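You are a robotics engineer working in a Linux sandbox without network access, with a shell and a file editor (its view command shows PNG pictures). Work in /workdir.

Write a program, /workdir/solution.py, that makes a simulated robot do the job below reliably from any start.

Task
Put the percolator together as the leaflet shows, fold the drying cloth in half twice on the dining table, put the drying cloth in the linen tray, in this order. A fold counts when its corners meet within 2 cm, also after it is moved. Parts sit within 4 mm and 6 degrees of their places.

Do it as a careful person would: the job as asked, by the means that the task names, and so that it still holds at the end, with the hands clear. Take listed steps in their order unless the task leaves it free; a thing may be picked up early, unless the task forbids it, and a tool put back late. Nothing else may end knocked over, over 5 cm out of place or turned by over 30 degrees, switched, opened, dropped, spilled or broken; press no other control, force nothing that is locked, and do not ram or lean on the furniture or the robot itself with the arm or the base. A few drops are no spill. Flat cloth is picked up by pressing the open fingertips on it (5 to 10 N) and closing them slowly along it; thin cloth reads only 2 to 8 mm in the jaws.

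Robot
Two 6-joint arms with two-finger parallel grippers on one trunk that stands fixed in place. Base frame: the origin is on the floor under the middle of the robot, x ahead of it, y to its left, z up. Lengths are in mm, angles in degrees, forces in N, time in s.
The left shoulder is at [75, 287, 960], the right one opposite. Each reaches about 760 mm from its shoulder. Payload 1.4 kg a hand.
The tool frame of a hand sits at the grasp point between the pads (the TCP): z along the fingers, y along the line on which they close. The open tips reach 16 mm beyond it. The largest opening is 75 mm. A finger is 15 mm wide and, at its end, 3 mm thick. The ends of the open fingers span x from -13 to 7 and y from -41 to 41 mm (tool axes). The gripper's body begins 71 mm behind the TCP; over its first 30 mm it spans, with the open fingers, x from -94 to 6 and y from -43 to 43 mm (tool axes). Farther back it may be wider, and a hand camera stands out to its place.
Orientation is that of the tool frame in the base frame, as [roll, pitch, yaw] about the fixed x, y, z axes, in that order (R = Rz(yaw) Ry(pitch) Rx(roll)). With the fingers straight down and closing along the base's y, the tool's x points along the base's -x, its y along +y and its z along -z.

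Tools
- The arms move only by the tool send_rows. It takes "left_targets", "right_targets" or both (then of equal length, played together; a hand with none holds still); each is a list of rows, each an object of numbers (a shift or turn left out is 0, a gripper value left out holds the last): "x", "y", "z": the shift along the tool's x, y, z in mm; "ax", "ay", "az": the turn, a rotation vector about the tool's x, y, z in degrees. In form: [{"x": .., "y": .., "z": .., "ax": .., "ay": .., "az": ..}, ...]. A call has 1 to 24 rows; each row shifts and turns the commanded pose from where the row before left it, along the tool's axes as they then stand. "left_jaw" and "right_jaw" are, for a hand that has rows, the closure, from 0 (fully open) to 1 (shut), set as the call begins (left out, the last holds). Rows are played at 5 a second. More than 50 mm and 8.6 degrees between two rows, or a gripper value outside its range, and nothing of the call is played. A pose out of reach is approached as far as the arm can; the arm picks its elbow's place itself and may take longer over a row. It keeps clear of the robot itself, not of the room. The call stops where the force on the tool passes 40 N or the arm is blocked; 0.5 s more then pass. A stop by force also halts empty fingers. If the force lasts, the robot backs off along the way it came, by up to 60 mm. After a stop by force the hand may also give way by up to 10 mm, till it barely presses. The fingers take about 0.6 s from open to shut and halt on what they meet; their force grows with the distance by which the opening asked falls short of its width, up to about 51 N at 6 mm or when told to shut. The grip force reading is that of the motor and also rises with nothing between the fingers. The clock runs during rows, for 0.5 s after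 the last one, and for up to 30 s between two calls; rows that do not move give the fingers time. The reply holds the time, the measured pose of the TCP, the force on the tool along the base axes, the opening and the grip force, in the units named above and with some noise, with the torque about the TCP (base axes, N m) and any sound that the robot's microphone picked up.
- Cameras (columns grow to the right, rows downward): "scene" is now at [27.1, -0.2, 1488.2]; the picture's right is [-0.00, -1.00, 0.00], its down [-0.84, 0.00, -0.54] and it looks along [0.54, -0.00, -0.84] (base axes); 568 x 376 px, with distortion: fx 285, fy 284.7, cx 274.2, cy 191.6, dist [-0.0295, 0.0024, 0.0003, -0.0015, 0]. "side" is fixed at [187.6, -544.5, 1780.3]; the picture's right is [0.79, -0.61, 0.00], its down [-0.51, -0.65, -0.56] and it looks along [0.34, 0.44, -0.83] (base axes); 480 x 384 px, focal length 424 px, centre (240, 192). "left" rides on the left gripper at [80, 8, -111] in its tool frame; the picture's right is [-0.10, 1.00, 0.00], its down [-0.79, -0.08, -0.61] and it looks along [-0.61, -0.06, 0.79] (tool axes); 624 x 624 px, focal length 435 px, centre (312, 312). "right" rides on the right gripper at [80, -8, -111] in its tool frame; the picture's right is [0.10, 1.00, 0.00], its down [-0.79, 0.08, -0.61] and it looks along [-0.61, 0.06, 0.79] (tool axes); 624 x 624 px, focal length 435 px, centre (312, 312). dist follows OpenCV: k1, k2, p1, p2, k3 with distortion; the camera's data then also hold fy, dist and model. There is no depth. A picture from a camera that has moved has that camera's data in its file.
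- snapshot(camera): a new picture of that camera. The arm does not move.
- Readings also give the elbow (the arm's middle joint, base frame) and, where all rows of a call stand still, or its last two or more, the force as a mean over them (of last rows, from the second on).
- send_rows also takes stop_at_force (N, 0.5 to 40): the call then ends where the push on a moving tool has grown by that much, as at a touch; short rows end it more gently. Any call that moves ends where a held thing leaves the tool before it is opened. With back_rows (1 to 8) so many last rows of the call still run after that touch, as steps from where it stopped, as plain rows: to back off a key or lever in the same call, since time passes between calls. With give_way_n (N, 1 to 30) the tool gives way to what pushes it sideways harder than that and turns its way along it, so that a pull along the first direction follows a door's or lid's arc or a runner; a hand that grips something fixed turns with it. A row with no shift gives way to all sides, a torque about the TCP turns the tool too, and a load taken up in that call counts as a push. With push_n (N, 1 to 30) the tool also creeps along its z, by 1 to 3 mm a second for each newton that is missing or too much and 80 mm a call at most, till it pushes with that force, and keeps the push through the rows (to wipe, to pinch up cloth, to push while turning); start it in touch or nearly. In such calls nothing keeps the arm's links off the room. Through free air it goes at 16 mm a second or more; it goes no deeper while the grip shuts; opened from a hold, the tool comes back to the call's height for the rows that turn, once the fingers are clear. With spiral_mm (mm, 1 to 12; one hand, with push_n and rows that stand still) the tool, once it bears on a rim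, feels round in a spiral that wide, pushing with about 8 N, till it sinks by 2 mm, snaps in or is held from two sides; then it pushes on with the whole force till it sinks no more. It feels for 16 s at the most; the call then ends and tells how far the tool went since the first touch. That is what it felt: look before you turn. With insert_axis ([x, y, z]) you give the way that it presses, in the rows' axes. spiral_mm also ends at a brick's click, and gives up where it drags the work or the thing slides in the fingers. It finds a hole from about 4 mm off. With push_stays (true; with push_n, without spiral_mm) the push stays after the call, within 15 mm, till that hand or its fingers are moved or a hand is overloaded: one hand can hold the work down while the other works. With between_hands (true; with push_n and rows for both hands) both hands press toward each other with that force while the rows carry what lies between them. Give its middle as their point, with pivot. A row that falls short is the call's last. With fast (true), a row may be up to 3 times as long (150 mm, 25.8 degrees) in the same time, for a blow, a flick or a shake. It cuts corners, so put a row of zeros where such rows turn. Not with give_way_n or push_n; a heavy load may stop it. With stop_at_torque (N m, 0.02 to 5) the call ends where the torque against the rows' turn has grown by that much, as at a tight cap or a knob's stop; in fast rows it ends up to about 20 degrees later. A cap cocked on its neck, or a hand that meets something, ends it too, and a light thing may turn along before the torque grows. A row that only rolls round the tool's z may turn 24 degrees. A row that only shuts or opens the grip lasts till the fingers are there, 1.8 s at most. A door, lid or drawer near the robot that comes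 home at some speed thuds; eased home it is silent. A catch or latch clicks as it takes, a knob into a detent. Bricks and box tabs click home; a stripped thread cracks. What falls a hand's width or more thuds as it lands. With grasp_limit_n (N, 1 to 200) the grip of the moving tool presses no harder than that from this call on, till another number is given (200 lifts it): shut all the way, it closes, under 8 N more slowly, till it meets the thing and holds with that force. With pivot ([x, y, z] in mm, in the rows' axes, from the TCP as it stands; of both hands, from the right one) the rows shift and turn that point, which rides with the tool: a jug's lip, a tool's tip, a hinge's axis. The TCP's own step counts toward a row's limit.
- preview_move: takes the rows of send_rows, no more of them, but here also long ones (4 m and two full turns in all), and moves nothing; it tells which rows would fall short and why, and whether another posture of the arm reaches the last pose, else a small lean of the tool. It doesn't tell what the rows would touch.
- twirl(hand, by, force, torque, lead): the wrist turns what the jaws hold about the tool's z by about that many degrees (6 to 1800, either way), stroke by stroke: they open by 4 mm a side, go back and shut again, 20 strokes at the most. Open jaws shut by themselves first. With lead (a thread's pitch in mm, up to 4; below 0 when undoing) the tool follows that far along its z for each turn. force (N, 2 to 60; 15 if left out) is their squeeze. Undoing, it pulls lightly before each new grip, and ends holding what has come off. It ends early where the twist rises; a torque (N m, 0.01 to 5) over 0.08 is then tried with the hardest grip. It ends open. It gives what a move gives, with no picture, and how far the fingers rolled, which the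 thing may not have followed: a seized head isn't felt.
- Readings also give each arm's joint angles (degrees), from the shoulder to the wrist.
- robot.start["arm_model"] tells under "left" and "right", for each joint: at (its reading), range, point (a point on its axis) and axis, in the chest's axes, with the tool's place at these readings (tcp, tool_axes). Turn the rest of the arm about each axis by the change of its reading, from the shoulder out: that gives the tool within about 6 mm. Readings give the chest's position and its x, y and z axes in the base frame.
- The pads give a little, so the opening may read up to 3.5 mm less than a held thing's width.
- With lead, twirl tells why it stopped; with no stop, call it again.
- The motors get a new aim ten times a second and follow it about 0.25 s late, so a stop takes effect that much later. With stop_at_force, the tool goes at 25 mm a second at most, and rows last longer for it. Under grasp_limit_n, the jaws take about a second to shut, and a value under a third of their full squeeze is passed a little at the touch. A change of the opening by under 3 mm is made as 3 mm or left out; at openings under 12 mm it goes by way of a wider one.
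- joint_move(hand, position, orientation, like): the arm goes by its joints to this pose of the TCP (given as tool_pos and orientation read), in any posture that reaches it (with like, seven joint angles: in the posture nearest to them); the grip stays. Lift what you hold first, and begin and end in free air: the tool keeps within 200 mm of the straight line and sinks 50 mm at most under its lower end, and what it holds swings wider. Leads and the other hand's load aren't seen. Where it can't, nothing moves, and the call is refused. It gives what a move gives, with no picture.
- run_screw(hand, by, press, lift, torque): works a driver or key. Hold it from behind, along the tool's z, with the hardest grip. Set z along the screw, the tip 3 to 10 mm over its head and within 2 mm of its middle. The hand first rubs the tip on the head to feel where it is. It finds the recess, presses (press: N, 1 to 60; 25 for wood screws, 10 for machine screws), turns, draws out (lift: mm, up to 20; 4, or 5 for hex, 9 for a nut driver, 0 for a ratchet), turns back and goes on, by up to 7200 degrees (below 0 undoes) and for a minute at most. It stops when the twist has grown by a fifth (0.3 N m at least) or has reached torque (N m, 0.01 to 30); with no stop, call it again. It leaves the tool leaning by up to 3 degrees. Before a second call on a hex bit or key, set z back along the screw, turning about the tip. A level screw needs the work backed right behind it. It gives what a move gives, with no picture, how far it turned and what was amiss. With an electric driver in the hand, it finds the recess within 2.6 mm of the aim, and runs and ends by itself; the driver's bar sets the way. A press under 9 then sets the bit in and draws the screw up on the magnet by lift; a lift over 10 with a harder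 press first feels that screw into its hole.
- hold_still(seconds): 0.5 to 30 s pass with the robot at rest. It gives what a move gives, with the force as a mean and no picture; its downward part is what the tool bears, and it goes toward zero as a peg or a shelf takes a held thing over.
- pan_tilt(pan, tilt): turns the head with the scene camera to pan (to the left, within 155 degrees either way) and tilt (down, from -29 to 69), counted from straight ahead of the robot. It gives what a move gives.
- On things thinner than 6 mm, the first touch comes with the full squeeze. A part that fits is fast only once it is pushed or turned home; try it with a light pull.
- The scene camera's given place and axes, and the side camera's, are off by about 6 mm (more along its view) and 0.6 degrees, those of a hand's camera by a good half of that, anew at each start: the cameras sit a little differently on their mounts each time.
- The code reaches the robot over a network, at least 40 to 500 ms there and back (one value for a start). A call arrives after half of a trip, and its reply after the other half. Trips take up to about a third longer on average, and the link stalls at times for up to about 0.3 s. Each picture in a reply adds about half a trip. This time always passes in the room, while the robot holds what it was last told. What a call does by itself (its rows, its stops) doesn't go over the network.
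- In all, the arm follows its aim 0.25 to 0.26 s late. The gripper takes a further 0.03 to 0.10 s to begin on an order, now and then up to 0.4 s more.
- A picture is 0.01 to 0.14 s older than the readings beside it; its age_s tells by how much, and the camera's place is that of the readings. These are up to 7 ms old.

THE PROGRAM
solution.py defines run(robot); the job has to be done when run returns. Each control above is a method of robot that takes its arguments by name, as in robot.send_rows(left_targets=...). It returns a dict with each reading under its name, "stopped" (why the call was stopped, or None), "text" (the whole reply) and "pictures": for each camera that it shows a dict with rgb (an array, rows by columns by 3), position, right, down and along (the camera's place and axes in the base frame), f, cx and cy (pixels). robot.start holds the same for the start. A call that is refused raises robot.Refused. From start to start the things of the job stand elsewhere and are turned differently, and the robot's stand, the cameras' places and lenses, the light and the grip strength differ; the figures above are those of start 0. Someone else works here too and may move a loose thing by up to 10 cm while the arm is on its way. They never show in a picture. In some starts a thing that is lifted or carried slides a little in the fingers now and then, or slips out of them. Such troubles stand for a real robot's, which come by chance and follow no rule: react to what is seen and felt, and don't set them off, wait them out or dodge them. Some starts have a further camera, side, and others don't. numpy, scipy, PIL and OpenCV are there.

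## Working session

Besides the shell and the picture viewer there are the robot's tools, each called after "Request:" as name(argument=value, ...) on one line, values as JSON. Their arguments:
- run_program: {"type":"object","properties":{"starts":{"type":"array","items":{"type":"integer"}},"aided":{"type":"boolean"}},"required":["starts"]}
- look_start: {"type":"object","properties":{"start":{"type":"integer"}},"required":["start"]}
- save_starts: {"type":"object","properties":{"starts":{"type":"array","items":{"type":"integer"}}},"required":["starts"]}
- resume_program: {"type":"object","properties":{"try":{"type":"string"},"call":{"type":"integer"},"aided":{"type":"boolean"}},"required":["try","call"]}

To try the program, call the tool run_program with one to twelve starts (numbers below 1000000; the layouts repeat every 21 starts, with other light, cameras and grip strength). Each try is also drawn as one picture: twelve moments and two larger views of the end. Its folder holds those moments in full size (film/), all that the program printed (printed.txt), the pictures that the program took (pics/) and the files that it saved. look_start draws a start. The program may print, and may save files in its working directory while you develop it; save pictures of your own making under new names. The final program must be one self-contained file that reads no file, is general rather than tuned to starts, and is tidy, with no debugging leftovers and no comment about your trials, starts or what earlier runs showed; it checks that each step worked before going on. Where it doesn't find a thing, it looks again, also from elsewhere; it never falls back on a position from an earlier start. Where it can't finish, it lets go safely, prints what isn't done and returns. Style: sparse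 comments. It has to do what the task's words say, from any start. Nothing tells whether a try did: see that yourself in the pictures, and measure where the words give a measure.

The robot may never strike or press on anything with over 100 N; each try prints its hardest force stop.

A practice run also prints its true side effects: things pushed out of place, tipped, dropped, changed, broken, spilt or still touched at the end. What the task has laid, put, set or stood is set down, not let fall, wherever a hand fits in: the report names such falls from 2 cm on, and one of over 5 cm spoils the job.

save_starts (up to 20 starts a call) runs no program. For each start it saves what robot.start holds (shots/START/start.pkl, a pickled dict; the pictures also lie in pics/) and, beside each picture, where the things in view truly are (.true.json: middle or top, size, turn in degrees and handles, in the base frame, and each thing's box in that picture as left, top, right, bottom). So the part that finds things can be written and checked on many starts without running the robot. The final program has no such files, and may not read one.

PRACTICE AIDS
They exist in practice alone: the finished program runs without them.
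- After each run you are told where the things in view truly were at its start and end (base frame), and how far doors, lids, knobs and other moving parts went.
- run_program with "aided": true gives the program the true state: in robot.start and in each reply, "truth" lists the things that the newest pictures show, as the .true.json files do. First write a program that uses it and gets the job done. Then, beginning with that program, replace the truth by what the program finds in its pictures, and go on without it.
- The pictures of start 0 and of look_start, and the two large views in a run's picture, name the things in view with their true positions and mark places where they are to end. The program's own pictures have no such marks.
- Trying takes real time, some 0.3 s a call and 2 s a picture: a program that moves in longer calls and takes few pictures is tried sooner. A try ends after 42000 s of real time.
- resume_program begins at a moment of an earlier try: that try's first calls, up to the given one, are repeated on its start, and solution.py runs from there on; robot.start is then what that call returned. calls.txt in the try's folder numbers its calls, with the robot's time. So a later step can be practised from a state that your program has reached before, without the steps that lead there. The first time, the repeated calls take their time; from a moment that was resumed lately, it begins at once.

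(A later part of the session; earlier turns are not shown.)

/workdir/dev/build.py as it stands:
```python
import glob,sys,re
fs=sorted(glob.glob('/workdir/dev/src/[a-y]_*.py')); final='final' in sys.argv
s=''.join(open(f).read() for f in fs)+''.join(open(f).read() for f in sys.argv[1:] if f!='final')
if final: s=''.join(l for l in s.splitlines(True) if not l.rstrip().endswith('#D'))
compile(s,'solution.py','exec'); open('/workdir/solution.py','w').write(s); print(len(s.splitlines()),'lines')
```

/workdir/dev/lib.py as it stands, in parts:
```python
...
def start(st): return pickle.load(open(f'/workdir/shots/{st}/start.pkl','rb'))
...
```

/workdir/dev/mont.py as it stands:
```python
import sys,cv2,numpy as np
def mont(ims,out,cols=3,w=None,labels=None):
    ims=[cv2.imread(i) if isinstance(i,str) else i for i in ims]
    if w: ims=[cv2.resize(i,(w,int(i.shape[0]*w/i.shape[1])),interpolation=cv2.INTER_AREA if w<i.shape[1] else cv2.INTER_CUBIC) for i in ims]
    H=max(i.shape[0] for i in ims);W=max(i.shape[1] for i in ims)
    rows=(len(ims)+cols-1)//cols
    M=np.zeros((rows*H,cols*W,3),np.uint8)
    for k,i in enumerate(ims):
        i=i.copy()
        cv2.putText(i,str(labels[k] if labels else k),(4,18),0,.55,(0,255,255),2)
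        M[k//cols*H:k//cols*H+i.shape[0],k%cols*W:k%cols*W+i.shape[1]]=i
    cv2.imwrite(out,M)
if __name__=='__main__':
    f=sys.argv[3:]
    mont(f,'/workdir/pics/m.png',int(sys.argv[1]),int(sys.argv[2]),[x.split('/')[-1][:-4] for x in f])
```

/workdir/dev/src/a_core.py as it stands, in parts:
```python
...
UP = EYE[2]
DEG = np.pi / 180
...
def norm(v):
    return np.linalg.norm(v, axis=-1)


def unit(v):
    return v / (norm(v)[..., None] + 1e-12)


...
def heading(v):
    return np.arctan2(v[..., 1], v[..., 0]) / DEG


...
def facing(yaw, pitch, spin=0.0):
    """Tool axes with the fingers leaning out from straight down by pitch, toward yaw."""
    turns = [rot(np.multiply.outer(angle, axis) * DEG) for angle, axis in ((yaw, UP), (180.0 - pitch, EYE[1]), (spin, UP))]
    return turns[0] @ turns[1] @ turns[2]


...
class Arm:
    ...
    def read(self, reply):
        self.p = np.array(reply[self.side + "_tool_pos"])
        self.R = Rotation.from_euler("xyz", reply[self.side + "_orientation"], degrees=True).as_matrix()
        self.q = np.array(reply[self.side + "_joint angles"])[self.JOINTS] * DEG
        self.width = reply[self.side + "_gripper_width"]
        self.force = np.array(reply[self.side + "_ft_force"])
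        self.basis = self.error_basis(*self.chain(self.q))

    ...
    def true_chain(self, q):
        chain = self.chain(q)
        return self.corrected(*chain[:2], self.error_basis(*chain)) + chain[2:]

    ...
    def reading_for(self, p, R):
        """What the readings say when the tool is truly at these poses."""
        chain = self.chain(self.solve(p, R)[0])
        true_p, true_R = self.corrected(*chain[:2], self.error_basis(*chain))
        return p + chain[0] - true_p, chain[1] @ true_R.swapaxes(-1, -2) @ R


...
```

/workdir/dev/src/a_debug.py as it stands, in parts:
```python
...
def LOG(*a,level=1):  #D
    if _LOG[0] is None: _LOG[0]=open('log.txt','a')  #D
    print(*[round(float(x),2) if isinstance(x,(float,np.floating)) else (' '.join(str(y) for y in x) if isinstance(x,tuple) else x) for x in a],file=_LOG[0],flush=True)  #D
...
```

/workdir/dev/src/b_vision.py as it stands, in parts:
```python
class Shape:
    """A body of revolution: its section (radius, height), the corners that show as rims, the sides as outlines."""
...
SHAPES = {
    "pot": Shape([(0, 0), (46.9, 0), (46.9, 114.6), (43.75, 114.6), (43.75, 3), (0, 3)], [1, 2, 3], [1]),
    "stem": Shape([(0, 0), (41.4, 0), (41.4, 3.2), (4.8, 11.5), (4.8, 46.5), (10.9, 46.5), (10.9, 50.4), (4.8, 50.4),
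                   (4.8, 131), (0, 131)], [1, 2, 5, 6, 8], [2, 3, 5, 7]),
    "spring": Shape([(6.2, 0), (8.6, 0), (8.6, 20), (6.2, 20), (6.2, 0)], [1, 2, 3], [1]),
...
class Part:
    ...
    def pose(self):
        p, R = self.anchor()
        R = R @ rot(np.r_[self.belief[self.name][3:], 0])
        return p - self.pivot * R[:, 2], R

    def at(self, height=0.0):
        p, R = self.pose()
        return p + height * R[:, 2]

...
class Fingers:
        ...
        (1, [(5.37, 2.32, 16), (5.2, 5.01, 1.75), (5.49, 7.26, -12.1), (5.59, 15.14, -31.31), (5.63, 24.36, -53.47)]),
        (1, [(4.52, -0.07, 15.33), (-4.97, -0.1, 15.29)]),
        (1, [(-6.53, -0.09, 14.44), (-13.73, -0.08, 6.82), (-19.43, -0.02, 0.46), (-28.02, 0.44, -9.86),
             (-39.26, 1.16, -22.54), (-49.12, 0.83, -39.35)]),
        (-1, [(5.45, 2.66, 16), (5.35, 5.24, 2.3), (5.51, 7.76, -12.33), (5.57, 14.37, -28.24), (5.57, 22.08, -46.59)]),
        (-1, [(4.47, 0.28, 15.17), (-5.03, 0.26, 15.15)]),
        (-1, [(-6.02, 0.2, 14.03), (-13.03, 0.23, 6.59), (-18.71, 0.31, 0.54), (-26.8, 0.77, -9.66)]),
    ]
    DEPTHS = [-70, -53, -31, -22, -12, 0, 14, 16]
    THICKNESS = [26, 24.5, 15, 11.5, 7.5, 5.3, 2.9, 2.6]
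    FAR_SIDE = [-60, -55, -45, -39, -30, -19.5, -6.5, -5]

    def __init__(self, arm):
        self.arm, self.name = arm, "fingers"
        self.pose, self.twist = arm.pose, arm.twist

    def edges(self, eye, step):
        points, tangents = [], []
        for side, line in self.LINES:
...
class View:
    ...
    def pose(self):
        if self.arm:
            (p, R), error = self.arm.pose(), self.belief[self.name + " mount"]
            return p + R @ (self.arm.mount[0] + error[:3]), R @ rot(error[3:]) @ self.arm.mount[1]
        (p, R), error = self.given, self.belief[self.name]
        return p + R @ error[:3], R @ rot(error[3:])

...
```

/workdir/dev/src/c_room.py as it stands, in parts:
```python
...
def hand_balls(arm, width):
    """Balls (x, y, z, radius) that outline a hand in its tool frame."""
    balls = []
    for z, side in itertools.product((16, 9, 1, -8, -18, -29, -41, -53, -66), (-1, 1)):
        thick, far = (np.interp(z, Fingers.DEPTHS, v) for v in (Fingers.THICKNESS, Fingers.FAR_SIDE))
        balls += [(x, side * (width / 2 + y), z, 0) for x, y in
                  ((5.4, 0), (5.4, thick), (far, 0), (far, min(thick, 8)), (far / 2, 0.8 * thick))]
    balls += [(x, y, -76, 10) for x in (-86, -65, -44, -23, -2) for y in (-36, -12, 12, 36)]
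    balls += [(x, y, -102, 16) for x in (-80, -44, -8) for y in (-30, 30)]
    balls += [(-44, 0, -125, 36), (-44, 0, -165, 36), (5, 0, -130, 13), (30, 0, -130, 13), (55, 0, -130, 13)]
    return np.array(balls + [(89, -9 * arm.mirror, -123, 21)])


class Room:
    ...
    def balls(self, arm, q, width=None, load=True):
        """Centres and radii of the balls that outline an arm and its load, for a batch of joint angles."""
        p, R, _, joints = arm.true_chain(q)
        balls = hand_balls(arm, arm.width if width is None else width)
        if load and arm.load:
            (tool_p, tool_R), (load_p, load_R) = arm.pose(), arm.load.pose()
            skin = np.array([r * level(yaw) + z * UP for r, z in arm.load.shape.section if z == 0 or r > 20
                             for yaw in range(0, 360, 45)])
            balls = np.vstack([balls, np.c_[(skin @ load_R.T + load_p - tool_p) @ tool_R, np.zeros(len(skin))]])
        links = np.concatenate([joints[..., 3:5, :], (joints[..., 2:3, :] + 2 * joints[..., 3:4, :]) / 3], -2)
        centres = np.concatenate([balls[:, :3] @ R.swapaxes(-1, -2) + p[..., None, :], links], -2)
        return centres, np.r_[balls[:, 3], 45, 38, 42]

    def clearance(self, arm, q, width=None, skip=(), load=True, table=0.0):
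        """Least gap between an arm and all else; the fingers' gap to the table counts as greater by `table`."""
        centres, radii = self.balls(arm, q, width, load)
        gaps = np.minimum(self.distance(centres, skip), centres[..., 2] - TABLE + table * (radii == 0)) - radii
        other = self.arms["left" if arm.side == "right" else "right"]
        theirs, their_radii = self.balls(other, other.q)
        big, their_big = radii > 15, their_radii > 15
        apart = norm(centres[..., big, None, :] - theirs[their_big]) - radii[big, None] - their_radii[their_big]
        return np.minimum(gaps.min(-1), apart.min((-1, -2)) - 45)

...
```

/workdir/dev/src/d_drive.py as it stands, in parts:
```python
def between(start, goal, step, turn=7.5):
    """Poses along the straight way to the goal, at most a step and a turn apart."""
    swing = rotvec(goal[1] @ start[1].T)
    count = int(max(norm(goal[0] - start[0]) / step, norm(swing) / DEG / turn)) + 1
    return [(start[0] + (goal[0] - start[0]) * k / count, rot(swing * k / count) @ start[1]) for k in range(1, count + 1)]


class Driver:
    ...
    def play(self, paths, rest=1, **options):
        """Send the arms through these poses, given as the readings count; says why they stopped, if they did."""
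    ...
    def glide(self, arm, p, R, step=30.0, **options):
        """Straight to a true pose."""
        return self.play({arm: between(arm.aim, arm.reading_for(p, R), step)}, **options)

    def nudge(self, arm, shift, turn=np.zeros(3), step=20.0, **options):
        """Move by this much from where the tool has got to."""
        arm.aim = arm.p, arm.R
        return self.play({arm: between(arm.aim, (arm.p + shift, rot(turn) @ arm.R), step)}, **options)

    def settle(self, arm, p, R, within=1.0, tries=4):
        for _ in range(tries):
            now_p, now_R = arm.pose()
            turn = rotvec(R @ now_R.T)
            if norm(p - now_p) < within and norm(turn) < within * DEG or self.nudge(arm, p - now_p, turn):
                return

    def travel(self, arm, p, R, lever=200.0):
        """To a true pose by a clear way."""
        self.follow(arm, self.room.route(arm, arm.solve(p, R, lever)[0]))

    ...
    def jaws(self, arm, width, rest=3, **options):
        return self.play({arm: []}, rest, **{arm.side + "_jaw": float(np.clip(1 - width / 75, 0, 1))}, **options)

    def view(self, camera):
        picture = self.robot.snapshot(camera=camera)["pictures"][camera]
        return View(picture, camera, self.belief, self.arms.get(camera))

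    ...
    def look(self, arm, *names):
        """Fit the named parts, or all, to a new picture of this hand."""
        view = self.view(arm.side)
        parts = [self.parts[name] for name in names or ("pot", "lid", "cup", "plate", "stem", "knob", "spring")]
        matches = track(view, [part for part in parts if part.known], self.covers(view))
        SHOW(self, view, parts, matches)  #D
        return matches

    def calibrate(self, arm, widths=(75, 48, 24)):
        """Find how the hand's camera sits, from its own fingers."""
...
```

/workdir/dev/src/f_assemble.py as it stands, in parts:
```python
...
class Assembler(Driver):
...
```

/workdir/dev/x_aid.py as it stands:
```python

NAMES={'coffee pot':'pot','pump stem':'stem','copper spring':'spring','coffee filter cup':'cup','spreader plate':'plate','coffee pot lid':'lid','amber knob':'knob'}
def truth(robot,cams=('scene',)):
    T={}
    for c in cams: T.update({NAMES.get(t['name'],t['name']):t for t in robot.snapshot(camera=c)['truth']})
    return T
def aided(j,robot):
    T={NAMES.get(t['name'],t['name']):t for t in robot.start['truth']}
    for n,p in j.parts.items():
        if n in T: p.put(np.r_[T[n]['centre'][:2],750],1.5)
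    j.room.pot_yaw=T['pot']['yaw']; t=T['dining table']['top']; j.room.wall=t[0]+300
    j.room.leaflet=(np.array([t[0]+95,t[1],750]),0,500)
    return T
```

View /workdir/pics/m.png

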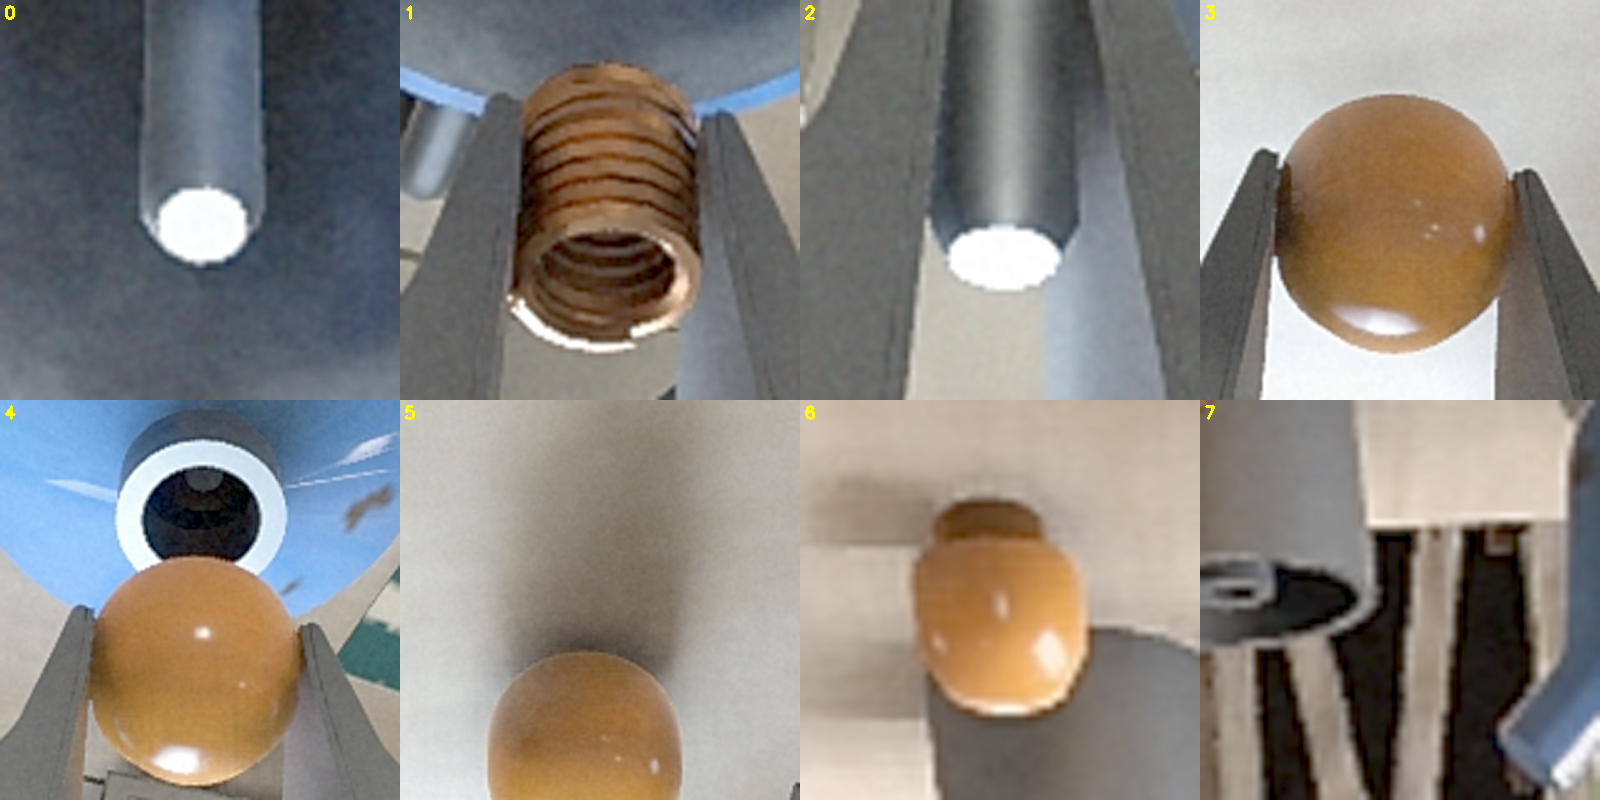

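```bash
cd /workdir; python3 - <<'EOF'
f='dev/src/b_vision.py'; s=open(f).read()
s=s.replace('''    DEPTHS = [-70, -53, -31, -22, -12, 0, 14, 16]
    THICKNESS = [26, 24.5, 15, 11.5, 7.5, 5.3, 2.9, 2.6]
    FAR_SIDE = [-60, -55, -45, -39, -30, -19.5, -6.5, -5]''','''    DEPTHS = [-70, -57, -45, -31, -22, -12, 0, 14, 16]
    THICKNESS = [26, 26, 21, 15, 11.5, 7.5, 5.3, 2.9, 2.6]
    FAR_SIDE = [-94, -94, -62, -45, -39, -30, -19.5, -6.5, -5]''')
s=s.replace('''"pot": Shape([(0, 0), (46.9, 0), (46.9, 114.6), (43.75, 114.6), (43.75, 3), (0, 3)]''','''"pot": Shape([(0, 0), (46.9, 0), (46.9, 114.8), (43.8, 114.8), (43.8, 4), (0, 4)]''')
s=s.replace("(4.8, 131), (0, 131)], [1, 2, 5, 6, 8], [2, 3, 5, 7])","(4.8, 126.5), (3.5, 131), (0, 131)], [1, 2, 5, 6, 9], [2, 3, 5, 7, 8])")
open(f,'w').write(s)
f='dev/src/c_room.py'; s=open(f).read()
s=s.replace("(16, 9, 1, -8, -18, -29, -41, -53, -66)","(16, 9, 1, -8, -18, -30, -44, -57, -69)")
s=s.replace("((5.4, 0), (5.4, thick), (far, 0), (far, min(thick, 8)), (far / 2, 0.8 * thick))]","((5.4, 0), (5.4, thick), (far, 0), (far, thick), (far / 3, thick), (far / 1.5, thick))]")
s=s.replace('''        links = np.concatenate([joints[..., 3:5, :], (joints[..., 2:3, :] + 2 * joints[..., 3:4, :]) / 3], -2)
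''','''        links = np.concatenate([joints[..., 3:5, :], joints[..., 4:5, :] - 25 * axes[..., 4:5, :] * arm.motor_side,
                                (joints[..., 2:3, :] + 2 * joints[..., 3:4, :]) / 3], -2)
''').replace("p, R, _, joints = arm.true_chain(q)","p, R, axes, joints = arm.true_chain(q)").replace("45, 38, 42]","45, 38, 38, 42]")
s=s.replace(" * arm.motor_side"," * arm.mirror")
s=s.replace('''        other = self.arms["left"''','''        gaps = np.minimum(gaps, norm((centres - arm.base)[..., :2]) - radii - 32 + np.maximum(centres[..., 2] - 1050, 0))
        other = self.arms["left"''')
open(f,'w').write(s)
EOF
cat > dev/x3.py <<'EOF'
def cl(robot,tag=''):
    T=truth(robot); c=T.get('drying cloth',{}); LOG('CLOTH',tag,c.get('own_corners'),c.get('lies_open'),c.get('top_z')); return np.array(c.get('own_corners',np.zeros((4,3))),float)
def both(j,goals,step=25,**kw):
    paths={a:between(a.aim,a.reading_for(*g),step) for a,g in goals.items()}; n=max(map(len,paths.values()))
    return j.play({a:between(a.aim,paths[a][-1],(norm(paths[a][-1][0]-a.aim[0])+1e-6)/(n-.5),99) for a in goals},**kw)
def run(robot):
    j=Assembler(robot); T=aided(j,robot); L,Rr=j.left,j.right
    for a in(L,Rr): j.calibrate(a,(75,40))
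    j.travel(Rr,np.array([300,-300,1000.]),facing(0,10)); j.look(Rr)
    j.travel(Rr,np.array([250,-400,1000.]),facing(0,10)); j.look(Rr)
    j.travel(L,np.array([330,-20,950.]),facing(-60,15)); j.look(L)
    j.travel(L,np.array([340,0,900.]),facing(-70,25)); j.look(L)
    C=np.array(T['drying cloth']['own_corners'],float); C=C[np.argsort(C[:,0])]; near=C[:2][np.argsort(C[:2,1])]; far=C[2:][np.argsort(C[2:,1])]
    ex=unit(far[0]-near[0]); ey=unit(far[1]-far[0]); yaw=heading(ex); R=facing(yaw,20)
    tip={Rr:far[0]-12*ex+30*ey,L:far[1]-12*ex-30*ey}
    for a in(L,Rr):
        j.travel(a,tip[a]+30*UP-16*R[:,2],R); j.view(a.side)
    for a in(L,Rr):
        j.glide(a,tip[a]+6*UP-16*R[:,2],R,10)
        j.play({a:[]},8,push_n=7,insert_axis=list(map(float,-UP@a.pose()[1])),push_stays=True); j.view(a.side)
        LOG('pressed',a.pose()[0]+16*a.pose()[1][:,2],a.force)
        j.jaws(a,0,rest=10,push_n=7,insert_axis=list(map(float,-UP@a.pose()[1])),grasp_limit_n=30); j.view(a.side)
        LOG('shut',a.width,a.force,j.reply['text'][-300:])
    cl(robot,'pinched')
    W=norm(far[0]-near[0])-12
    for t in (20,50,90,130,160,175):
        d=-ex*W/2*(1-np.cos(t*DEG))+UP*W/2*np.sin(t*DEG)*.75
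        both(j,{a:(tip[a]+d-16*R[:,2],R) for a in tip}); cl(robot,t); j.view('left'); j.view('side') if 'side' in robot.start['pictures'] else 0
    j.play({L:[],Rr:[]},5,left_jaw=.5,right_jaw=.5); cl(robot,'open'); j.view('left')
    j.play({a:between(a.aim,(a.aim[0]+60*UP,a.aim[1]),20) for a in tip}); j.view('left'); j.view('right')
    j.travel(L,np.array([250,430,1000.]),facing(30,5)); j.travel(Rr,np.array([250,-400,1000.]),facing(0,10)); cl(robot,'end')
EOF
python3 dev/build.py dev/x_aid.py dev/x3.py
```

```text
926 lines
```

Request:
run_program(starts=[2], aided=true)

```text
start 2: the program ran to its end; ended at 55 s after 62 calls; force stops 0; side effects: none; picture: runs/010_start2/film.png
truly, at the start (base frame, mm): coffee pot middle [456.0, -267.0, 807.0], turned -1.0 degrees; pump stem middle [338.0, -400.0, 815.0], turned 165.0 degrees; copper spring middle [645.0, -360.0, 760.0], turned 36.0 degrees; coffee filter cup middle [234.0, -426.0, 770.0], turned -76.0 degrees; spreader plate middle [266.0, -219.0, 757.0], turned 1.0 degrees; coffee pot lid middle [470.0, -401.0, 773.0], turned -155.0 degrees; amber knob middle [236.0, -337.0, 765.0], turned 2.0 degrees; drying cloth middle [375.0, 41.0, 751.0], its own corners [[226.0, -164.0, 751.0], [508.0, -166.0, 751.0], [517.0, 237.0, 751.0], [235.0, 239.0, 751.0]], 100% lying open; dining table top [471.0, 30.0, 750.0], turned -90.0 degrees; linen tray top [417.0, 411.0, 757.0], turned -99.0 degrees; leaflet middle [666.0, 38.0, 883.0], turned -87.0 degrees
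truly, at the end (base frame, mm): coffee pot middle [456.0, -267.0, 807.0], turned -1.0 degrees; pump stem middle [338.0, -400.0, 815.0], turned 165.0 degrees; copper spring middle [645.0, -360.0, 760.0], turned 36.0 degrees; coffee filter cup middle [234.0, -426.0, 770.0], turned -76.0 degrees; spreader plate middle [266.0, -219.0, 757.0], turned 1.0 degrees; coffee pot lid middle [470.0, -401.0, 773.0], turned -155.0 degrees; amber knob middle [236.0, -337.0, 765.0], turned 2.0 degrees; drying cloth middle [271.0, 42.0, 754.0], its own corners [[230.0, -165.0, 752.0], [261.0, -145.0, 754.0], [263.0, 228.0, 754.0], [233.0, 237.0, 751.0]], 47% lying open; dining table top [471.0, 30.0, 750.0], turned -90.0 degrees; linen tray top [417.0, 411.0, 757.0], turned -99.0 degrees; linen tray middle [417.0, 411.0, 765.0], turned -99.0 degrees
```

```bash
cd /workdir; grep -E 'CLOTH|pressed|shut|  v' runs/010_start2/log.txt | cut -c1-200; cd runs/010_start2; ls pics/*.png | tr '\n' ' '; python3 ../../dev/mont.py 4 420 $(ls pics/*left.png | tail -12 | sed -n '1p;2p;3p;4p;6p;8p;9p;10p;11p') $(ls pics/*side.png | sed -n '4p;6p')  $(ls pics/*scene.png | tail -1)
```

```text
  v1 right pot:0.99 lid:0.88 plate:0.98 stem:0.90 spring:0.75
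  v2 right pot:0.95 lid:0.88 cup:0.91 plate:0.94 stem:0.83 knob:0.86 spring:0.70
  v3 left pot:0.70 cup:0.82 plate:0.82 stem:0.85 knob:0.98
  v4 left pot:0.81 lid:0.23 cup:0.83 plate:0.84 knob:0.95
pressed [510.02 205.17 756.94] [-2.2 -0.2  5.6]
shut 2.4 [-1.3  0.3  7.5] .1
pressed [ 502.4  -132.68  753.56] [-1.2 -0.4  4.6]
shut 2.4 [-2.6 -0.4  7.5] 0
CLOTH pinched [[260.0, -160.0, 751.0], [521.0, -123.0, 753.0], [532.0, 213.0, 751.0], [258.0, 244.0, 751.0]] 0.98 769.0
CLOTH 20 [[230.0, -166.0, 751.0], [490.0, -133.0, 760.0], [500.0, 203.0, 751.0], [235.0, 238.0, 751.0]] 0.96 775.0
CLOTH 50 [[231.0, -165.0, 751.0], [460.0, -129.0, 828.0], [472.0, 198.0, 811.0], [233.0, 238.0, 751.0]] 0.84 844.0
CLOTH 90 [[231.0, -165.0, 751.0], [375.0, -127.0, 853.0], [389.0, 201.0, 838.0], [232.0, 238.0, 751.0]] 0.56 869.0
CLOTH 130 [[230.0, -165.0, 751.0], [289.0, -126.0, 832.0], [303.0, 200.0, 816.0], [233.0, 238.0, 751.0]] 0.4 848.0
CLOTH 160 [[230.0, -165.0, 751.0], [250.0, -130.0, 788.0], [265.0, 197.0, 777.0], [232.0, 237.0, 751.0]] 0.44 805.0
CLOTH 175 [[230.0, -165.0, 751.0], [248.0, -129.0, 779.0], [262.0, 198.0, 770.0], [232.0, 237.0, 751.0]] 0.46 799.0
CLOTH open [[230.0, -165.0, 752.0], [261.0, -145.0, 754.0], [263.0, 228.0, 754.0], [233.0, 237.0, 751.0]] 0.47 770.0
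CLOTH end [[230.0, -165.0, 752.0], [261.0, -145.0, 754.0], [263.0, 228.0, 754.0], [233.0, 237.0, 751.0]] 0.47 770.0
pics/000_left.png pics/000_right.png pics/000_scene.png pics/000_side.png pics/001_left.png pics/003_left.png pics/004_right.png pics/006_right.png pics/009_right.png pics/011_right.png pics/013_left.png pics/016_left.png pics/018_left.png pics/021_right.png pics/024_left.png pics/027_left.png pics/030_right.png pics/033_right.png pics/034_scene.png pics/036_scene.png pics/037_left.png pics/038_side.png pics/040_scene.png pics/041_left.png pics/042_side.png pics/044_scene.png pics/045_left.png pics/046_side.png pics/048_scene.png pics/049_left.png pics/050_side.png pics/052_scene.png pics/053_left.png pics/054_side.png pics/056_scene.png pics/057_left.png pics/058_side.png pics/060_scene.png pics/061_left.png pics/063_left.png pics/064_right.png pics/068_scene.png 
```

View /workdir/pics/m.png

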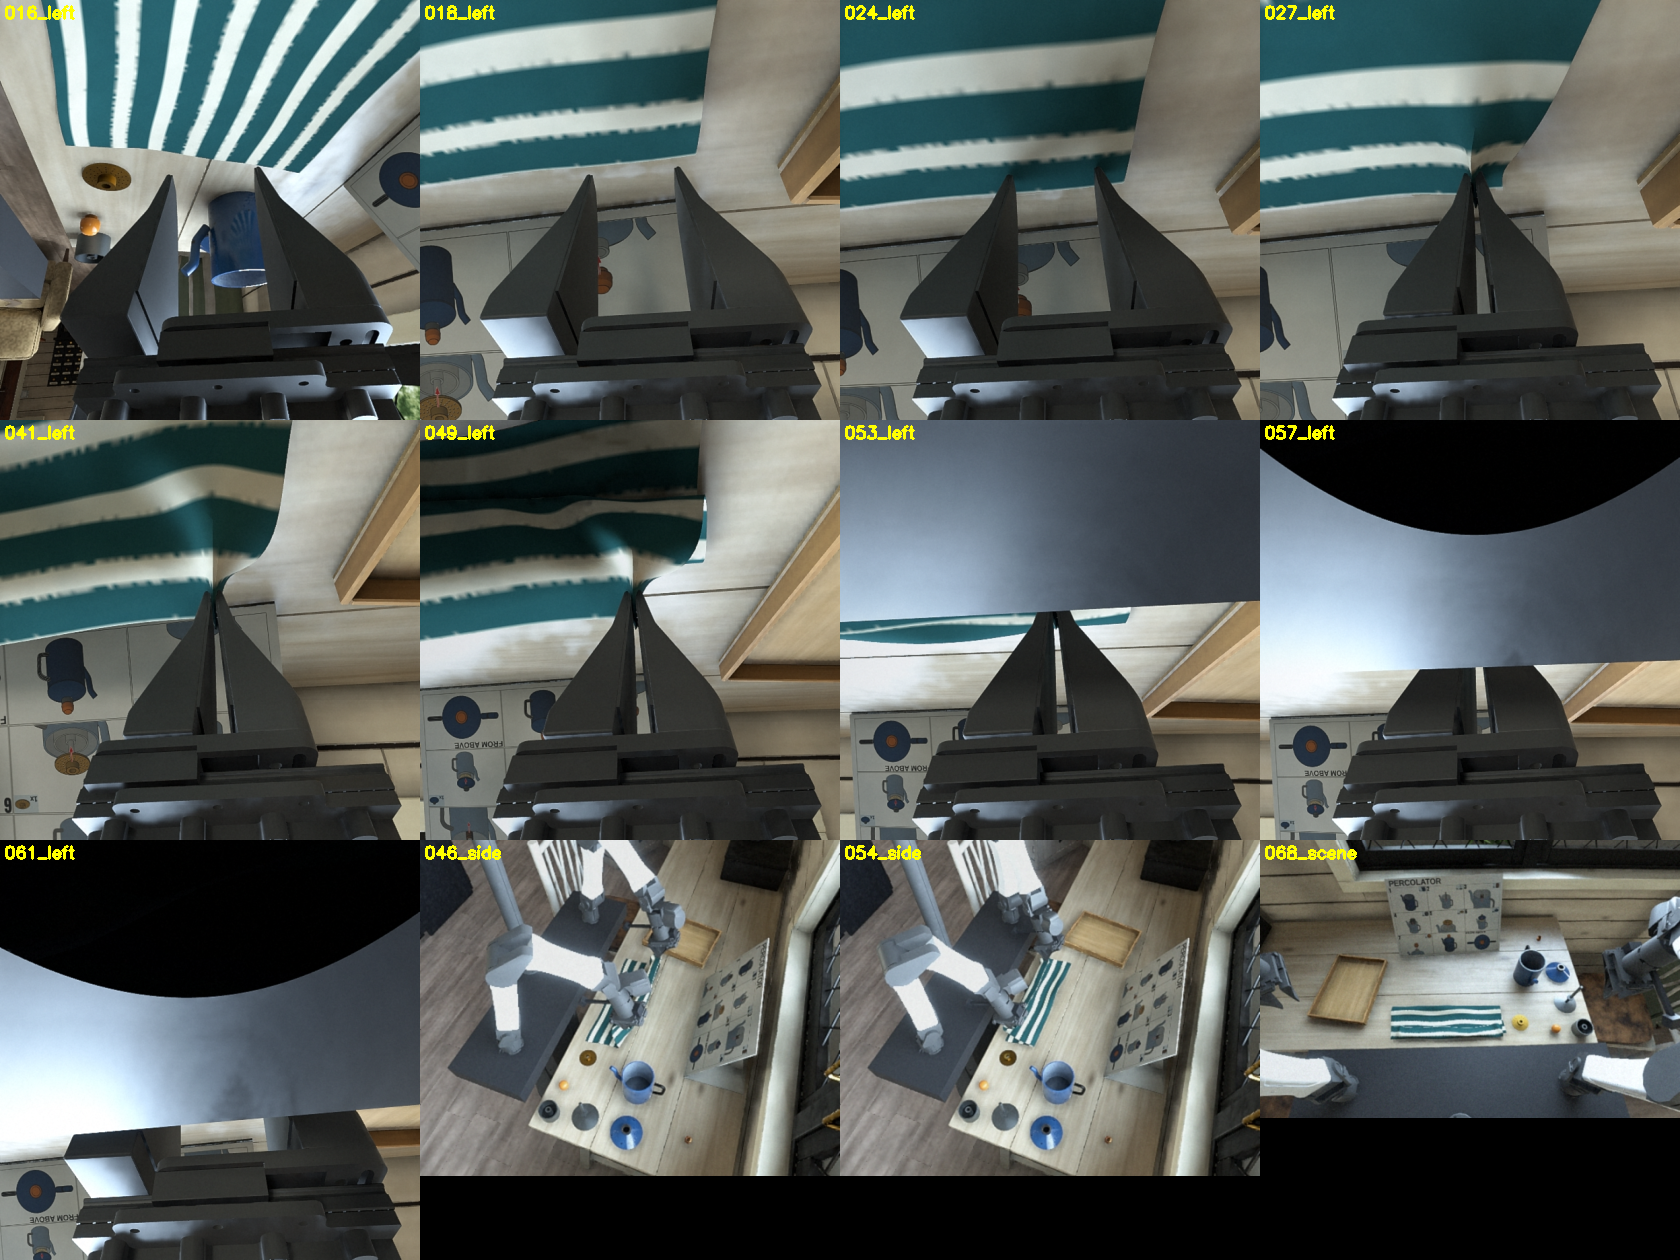

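```bash
cd /workdir; sed -n '/v4 left/,$p' runs/010_start2/log.txt | grep -E '^   t' | sed 's/  */ /g' | cut -c1-150 | head -20; cd runs/010_start2; python3 - <<'EOF'
import cv2,sys; sys.path.insert(0,'../../dev')
from mont import mont
c=lambda f,x,y,w,h:cv2.resize(cv2.imread('pics/'+f)[y:y+h,x:x+w],(560,int(560*h/w)),interpolation=cv2.INTER_CUBIC)
mont([c('034_scene.png',150,130,220,150),c('068_scene.png',160,180,200,110),c('046_side.png',150,80,160,180),c('050_side.png',150,80,160,180),c('058_side.png',150,80,160,180),c('033_right.png',100,60,420,420)],'../../pics/m.png',3)
EOF
```

```text
 t 16.7 l [497.2 205.4 796.2] [-0.3 0.1 0. ] 39.9
 t 19.9 r [ 490. -133.5 795.8] [ 0.1 -0.3 0.3] 39.9
 t 21.5 l [500.4 206.1 774. ] [-1.1 0.5 -0.2] 39.9
 t 23.7 l [504.1 205.3 772. ] [-2.2 -0.2 5.6] 39.9
 t 27.8 l [511.2 205.9 771.6] [-1.3 0.3 7.5] 2.4
 t 29.4 r [ 492. -134. 774.7] [0.3 0.4 0.5] 39.9
 t 31.6 r [ 496.6 -132.4 768.2] [-1.2 -0.4 4.6] 39.9
 t 35.8 r [ 503.3 -124.7 767.8] [-2.6 -0.4 7.5] 2.4
 t 37.2 r [ 474.7 -133.5 777.6] [ 1.8 2.3 -0.6] 2.4 l [482. 198.4 779.5] [ 1.2 -2.5 -1.3] 2.4
 t 39.2 r [ 444. -130.1 844.9] [ 0.4 2.6 -0.3] 2.4 l [451.9 201.4 844.6] [ 0.2 -2.3 0.7] 2.4
 t 41.3 r [ 358.6 -128.3 870.6] [ 0.2 3. -0.4] 2.4 l [367.8 201.7 869.7] [ 0.5 -2. -0.3] 2.4
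 t 43.3 r [ 271.9 -126.1 849.6] [-0.2 2.1 0.9] 2.4 l [281.3 201.8 846.2] [ 0.1 -2.4 -0.2] 2.4
 t 45.1 r [ 232.8 -129.9 804.3] [-0.8 2.6 0.5] 2.4 l [243.1 198.9 806.3] [ 0.3 -1.7 -1.3] 2.4
 t 46.4 r [ 230.3 -129.5 796. ] [0.6 3.2 0.2] 2.4 l [239.9 200.3 799.7] [-0.1 -3.3 0.6] 2.4
 t 48.6 l [232.5 214.6 795.1] [ 0.7 -0.6 0.4] 37.5 r [ 224.9 -145.2 793.5] [0.5 0.7 1.2] 37.5
 t 50.5 r [ 221.6 -151.6 849.7] [-0.2 -0.4 -0.5] 37.5 l [228.7 217.2 853.1] [-0.7 0.2 -0.2] 37.5
 t 53.1 l [ 250. 429. 1003.4] [-0.4 0.2 -0.7] 37.5
 t 55.3 r [ 248.2 -402.2 1003.2] [-1.2 0.9 -0.2] 37.5
```

View /workdir/pics/m.png

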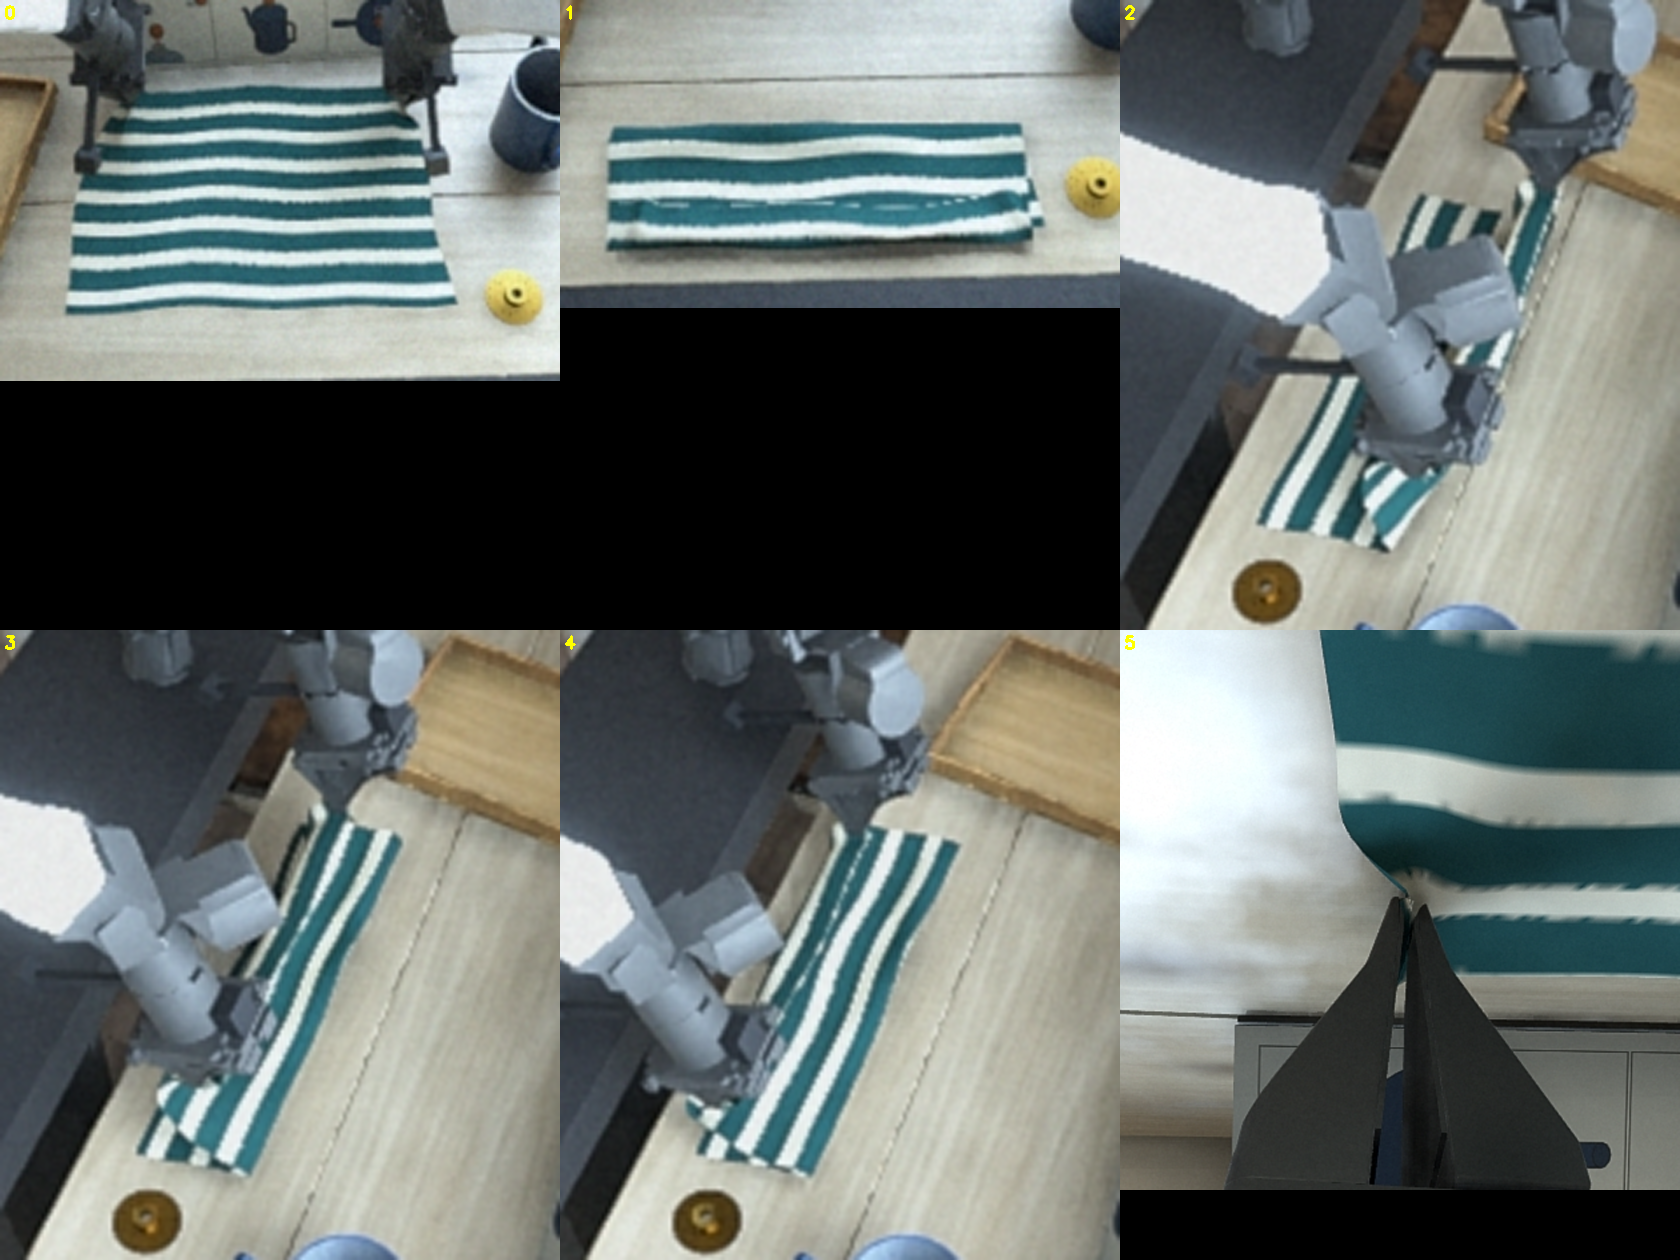

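```bash
cd /workdir
cat > dev/x_cl.py <<'EOF'
def cl(robot,tag=''):
    T=truth(robot); c=T.get('drying cloth',{}); C=np.array(c.get('own_corners',np.zeros((4,3))),float); LOG('CLOTH',tag,C.astype(int).tolist(),c.get('lies_open'),c.get('top_z'))
    if 'side' in robot.start['pictures']: robot.snapshot(camera='side')
    return C
def both(j,goals,step=25,**kw):
    paths={a:between(a.aim,a.reading_for(g[0]-16*g[1][:,2],g[1]),step) for a,g in goals.items()}; n=max(map(len,paths.values()))
    return j.play({a:between(a.aim,paths[a][-1],(norm(paths[a][-1][0]-a.aim[0])+1e-6)/(n-.5),99) for a in goals},**kw)
def tip(a): p,R=a.pose(); return p+16*R[:,2]
def pinch(j,a,at,R,w=30,F=7):
    j.jaws(a,w); j.travel(a,at+30*UP-16*R[:,2],R)
    j.glide(a,at+8*UP-16*R[:,2],R,10); j.settle(a,at+8*UP-16*R[:,2],R)
    ax=list(map(float,-UP@a.pose()[1]))
    j.play({a:[]},10,push_n=F,insert_axis=ax,push_stays=True); j.view(a.side)
    LOG('pressed',tip(a)-at,a.force,'roll',a.pose()[1][2,1]/DEG)
    j.jaws(a,0,rest=8,push_n=F,insert_axis=ax,grasp_limit_n=30); j.view(a.side)
    LOG('shut',tip(a)-at,a.width,a.force); a.aim=a.p,a.R
def park(j):
    j.travel(j.left,np.array([250,430,1000.]),facing(30,5)); j.travel(j.right,np.array([250,-400,1000.]),facing(0,10))
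def prep(robot):
    j=Assembler(robot); T=aided(j,robot); L,Rr=j.left,j.right
    for a in(L,Rr): j.calibrate(a,(75,40))
    j.travel(Rr,np.array([300,-300,1000.]),facing(0,10)); j.look(Rr)
    j.travel(Rr,np.array([250,-400,1000.]),facing(0,10)); j.look(Rr)
    j.travel(L,np.array([330,-20,950.]),facing(-60,15)); j.look(L)
    j.travel(L,np.array([340,0,900.]),facing(-70,25)); j.look(L)
    park(j); return j,T
EOF
cat > dev/x4.py <<'EOF'
def run(robot):
    j,T=prep(robot); L,Rr=j.left,j.right
    C=np.array(T['drying cloth']['own_corners'],float); C=C[np.argsort(C[:,0])]; near=C[:2][np.argsort(C[:2,1])]; far=C[2:][np.argsort(C[2:,1])]
    mid=(near+far)/2; ey=unit(mid[1]-mid[0]); ex=np.cross(ey,UP); yaw=heading(ex)
    R={L:facing(yaw-90,0),Rr:facing(yaw+90,-10)}; at={L:mid[1]-65*ey,Rr:mid[0]+65*ey}
    for a in(L,Rr): pinch(j,a,at[a],R[a])
    cl(robot,'pinched'); at={a:np.r_[tip(a)[:2],751] for a in at}
    for dx,dz in((0,70),(0,150),(50,150),(30,115),(-10,75),(-50,35),(-80,8)):
        both(j,{a:(at[a]+dx*ex+dz*UP,R[a]) for a in at}); C=cl(robot,(dx,dz)); LOG(tip(L),tip(Rr),L.force)
    j.play({L:[],Rr:[]},5,left_jaw=.7,right_jaw=.7)
    j.play({a:between(a.aim,(a.aim[0]+60*UP,a.aim[1]),20) for a in at}); park(j); C=cl(robot,'fold 1')
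    m=C.mean(0)-70*ex; m[2]=752; R=facing(yaw,5); pinch(j,L,m,R,36); cl(robot,'pinched'); m=np.r_[tip(L)[:2],751]
    for dy,dz in((0,100),(0,215),(-80,215),(-55,175),(0,120),(60,60),(112,10)):
        both(j,{L:(m+dy*ey+dz*UP,R)}); C=cl(robot,(dy,dz)); LOG(tip(L),L.width)
    j.jaws(L,25,rest=5); j.nudge(L,60*UP); park(j); cl(robot,'fold 2')
EOF
python3 dev/build.py dev/x_aid.py dev/x_cl.py dev/x4.py
```

```text
936 lines
```

Request:
run_program(starts=[2], aided=true)

```text
start 2: the program ran to its end; ended at 114 s after 99 calls; force stops 0; side effects: none; picture: runs/011_start2/film.png
truly, at the start (base frame, mm): coffee pot middle [456.0, -267.0, 807.0], turned -1.0 degrees; pump stem middle [338.0, -400.0, 815.0], turned 165.0 degrees; copper spring middle [645.0, -360.0, 760.0], turned 36.0 degrees; coffee filter cup middle [234.0, -426.0, 770.0], turned -76.0 degrees; spreader plate middle [266.0, -219.0, 757.0], turned 1.0 degrees; coffee pot lid middle [470.0, -401.0, 773.0], turned -155.0 degrees; amber knob middle [236.0, -337.0, 765.0], turned 2.0 degrees; drying cloth middle [375.0, 41.0, 751.0], its own corners [[226.0, -164.0, 751.0], [508.0, -166.0, 751.0], [517.0, 237.0, 751.0], [235.0, 239.0, 751.0]], 100% lying open; dining table top [471.0, 30.0, 750.0], turned -90.0 degrees; linen tray top [417.0, 411.0, 757.0], turned -99.0 degrees; leaflet middle [666.0, 38.0, 883.0], turned -87.0 degrees
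truly, at the end (base frame, mm): coffee pot middle [456.0, -267.0, 807.0], turned -1.0 degrees; pump stem middle [338.0, -400.0, 815.0], turned 165.0 degrees; copper spring middle [645.0, -360.0, 760.0], turned 36.0 degrees; coffee filter cup middle [234.0, -426.0, 770.0], turned -76.0 degrees; spreader plate middle [266.0, -219.0, 757.0], turned 1.0 degrees; coffee pot lid middle [470.0, -401.0, 773.0], turned -155.0 degrees; amber knob middle [236.0, -337.0, 765.0], turned 2.0 degrees; drying cloth middle [331.0, 45.0, 764.0], its own corners [[242.0, 1.0, 751.0], [378.0, -68.0, 751.0], [299.0, 73.0, 751.0], [355.0, -34.0, 758.0]], 29% lying open; dining table top [471.0, 30.0, 750.0], turned -90.0 degrees; linen tray top [417.0, 411.0, 757.0], turned -99.0 degrees; linen tray middle [417.0, 411.0, 765.0], turned -99.0 degrees
```

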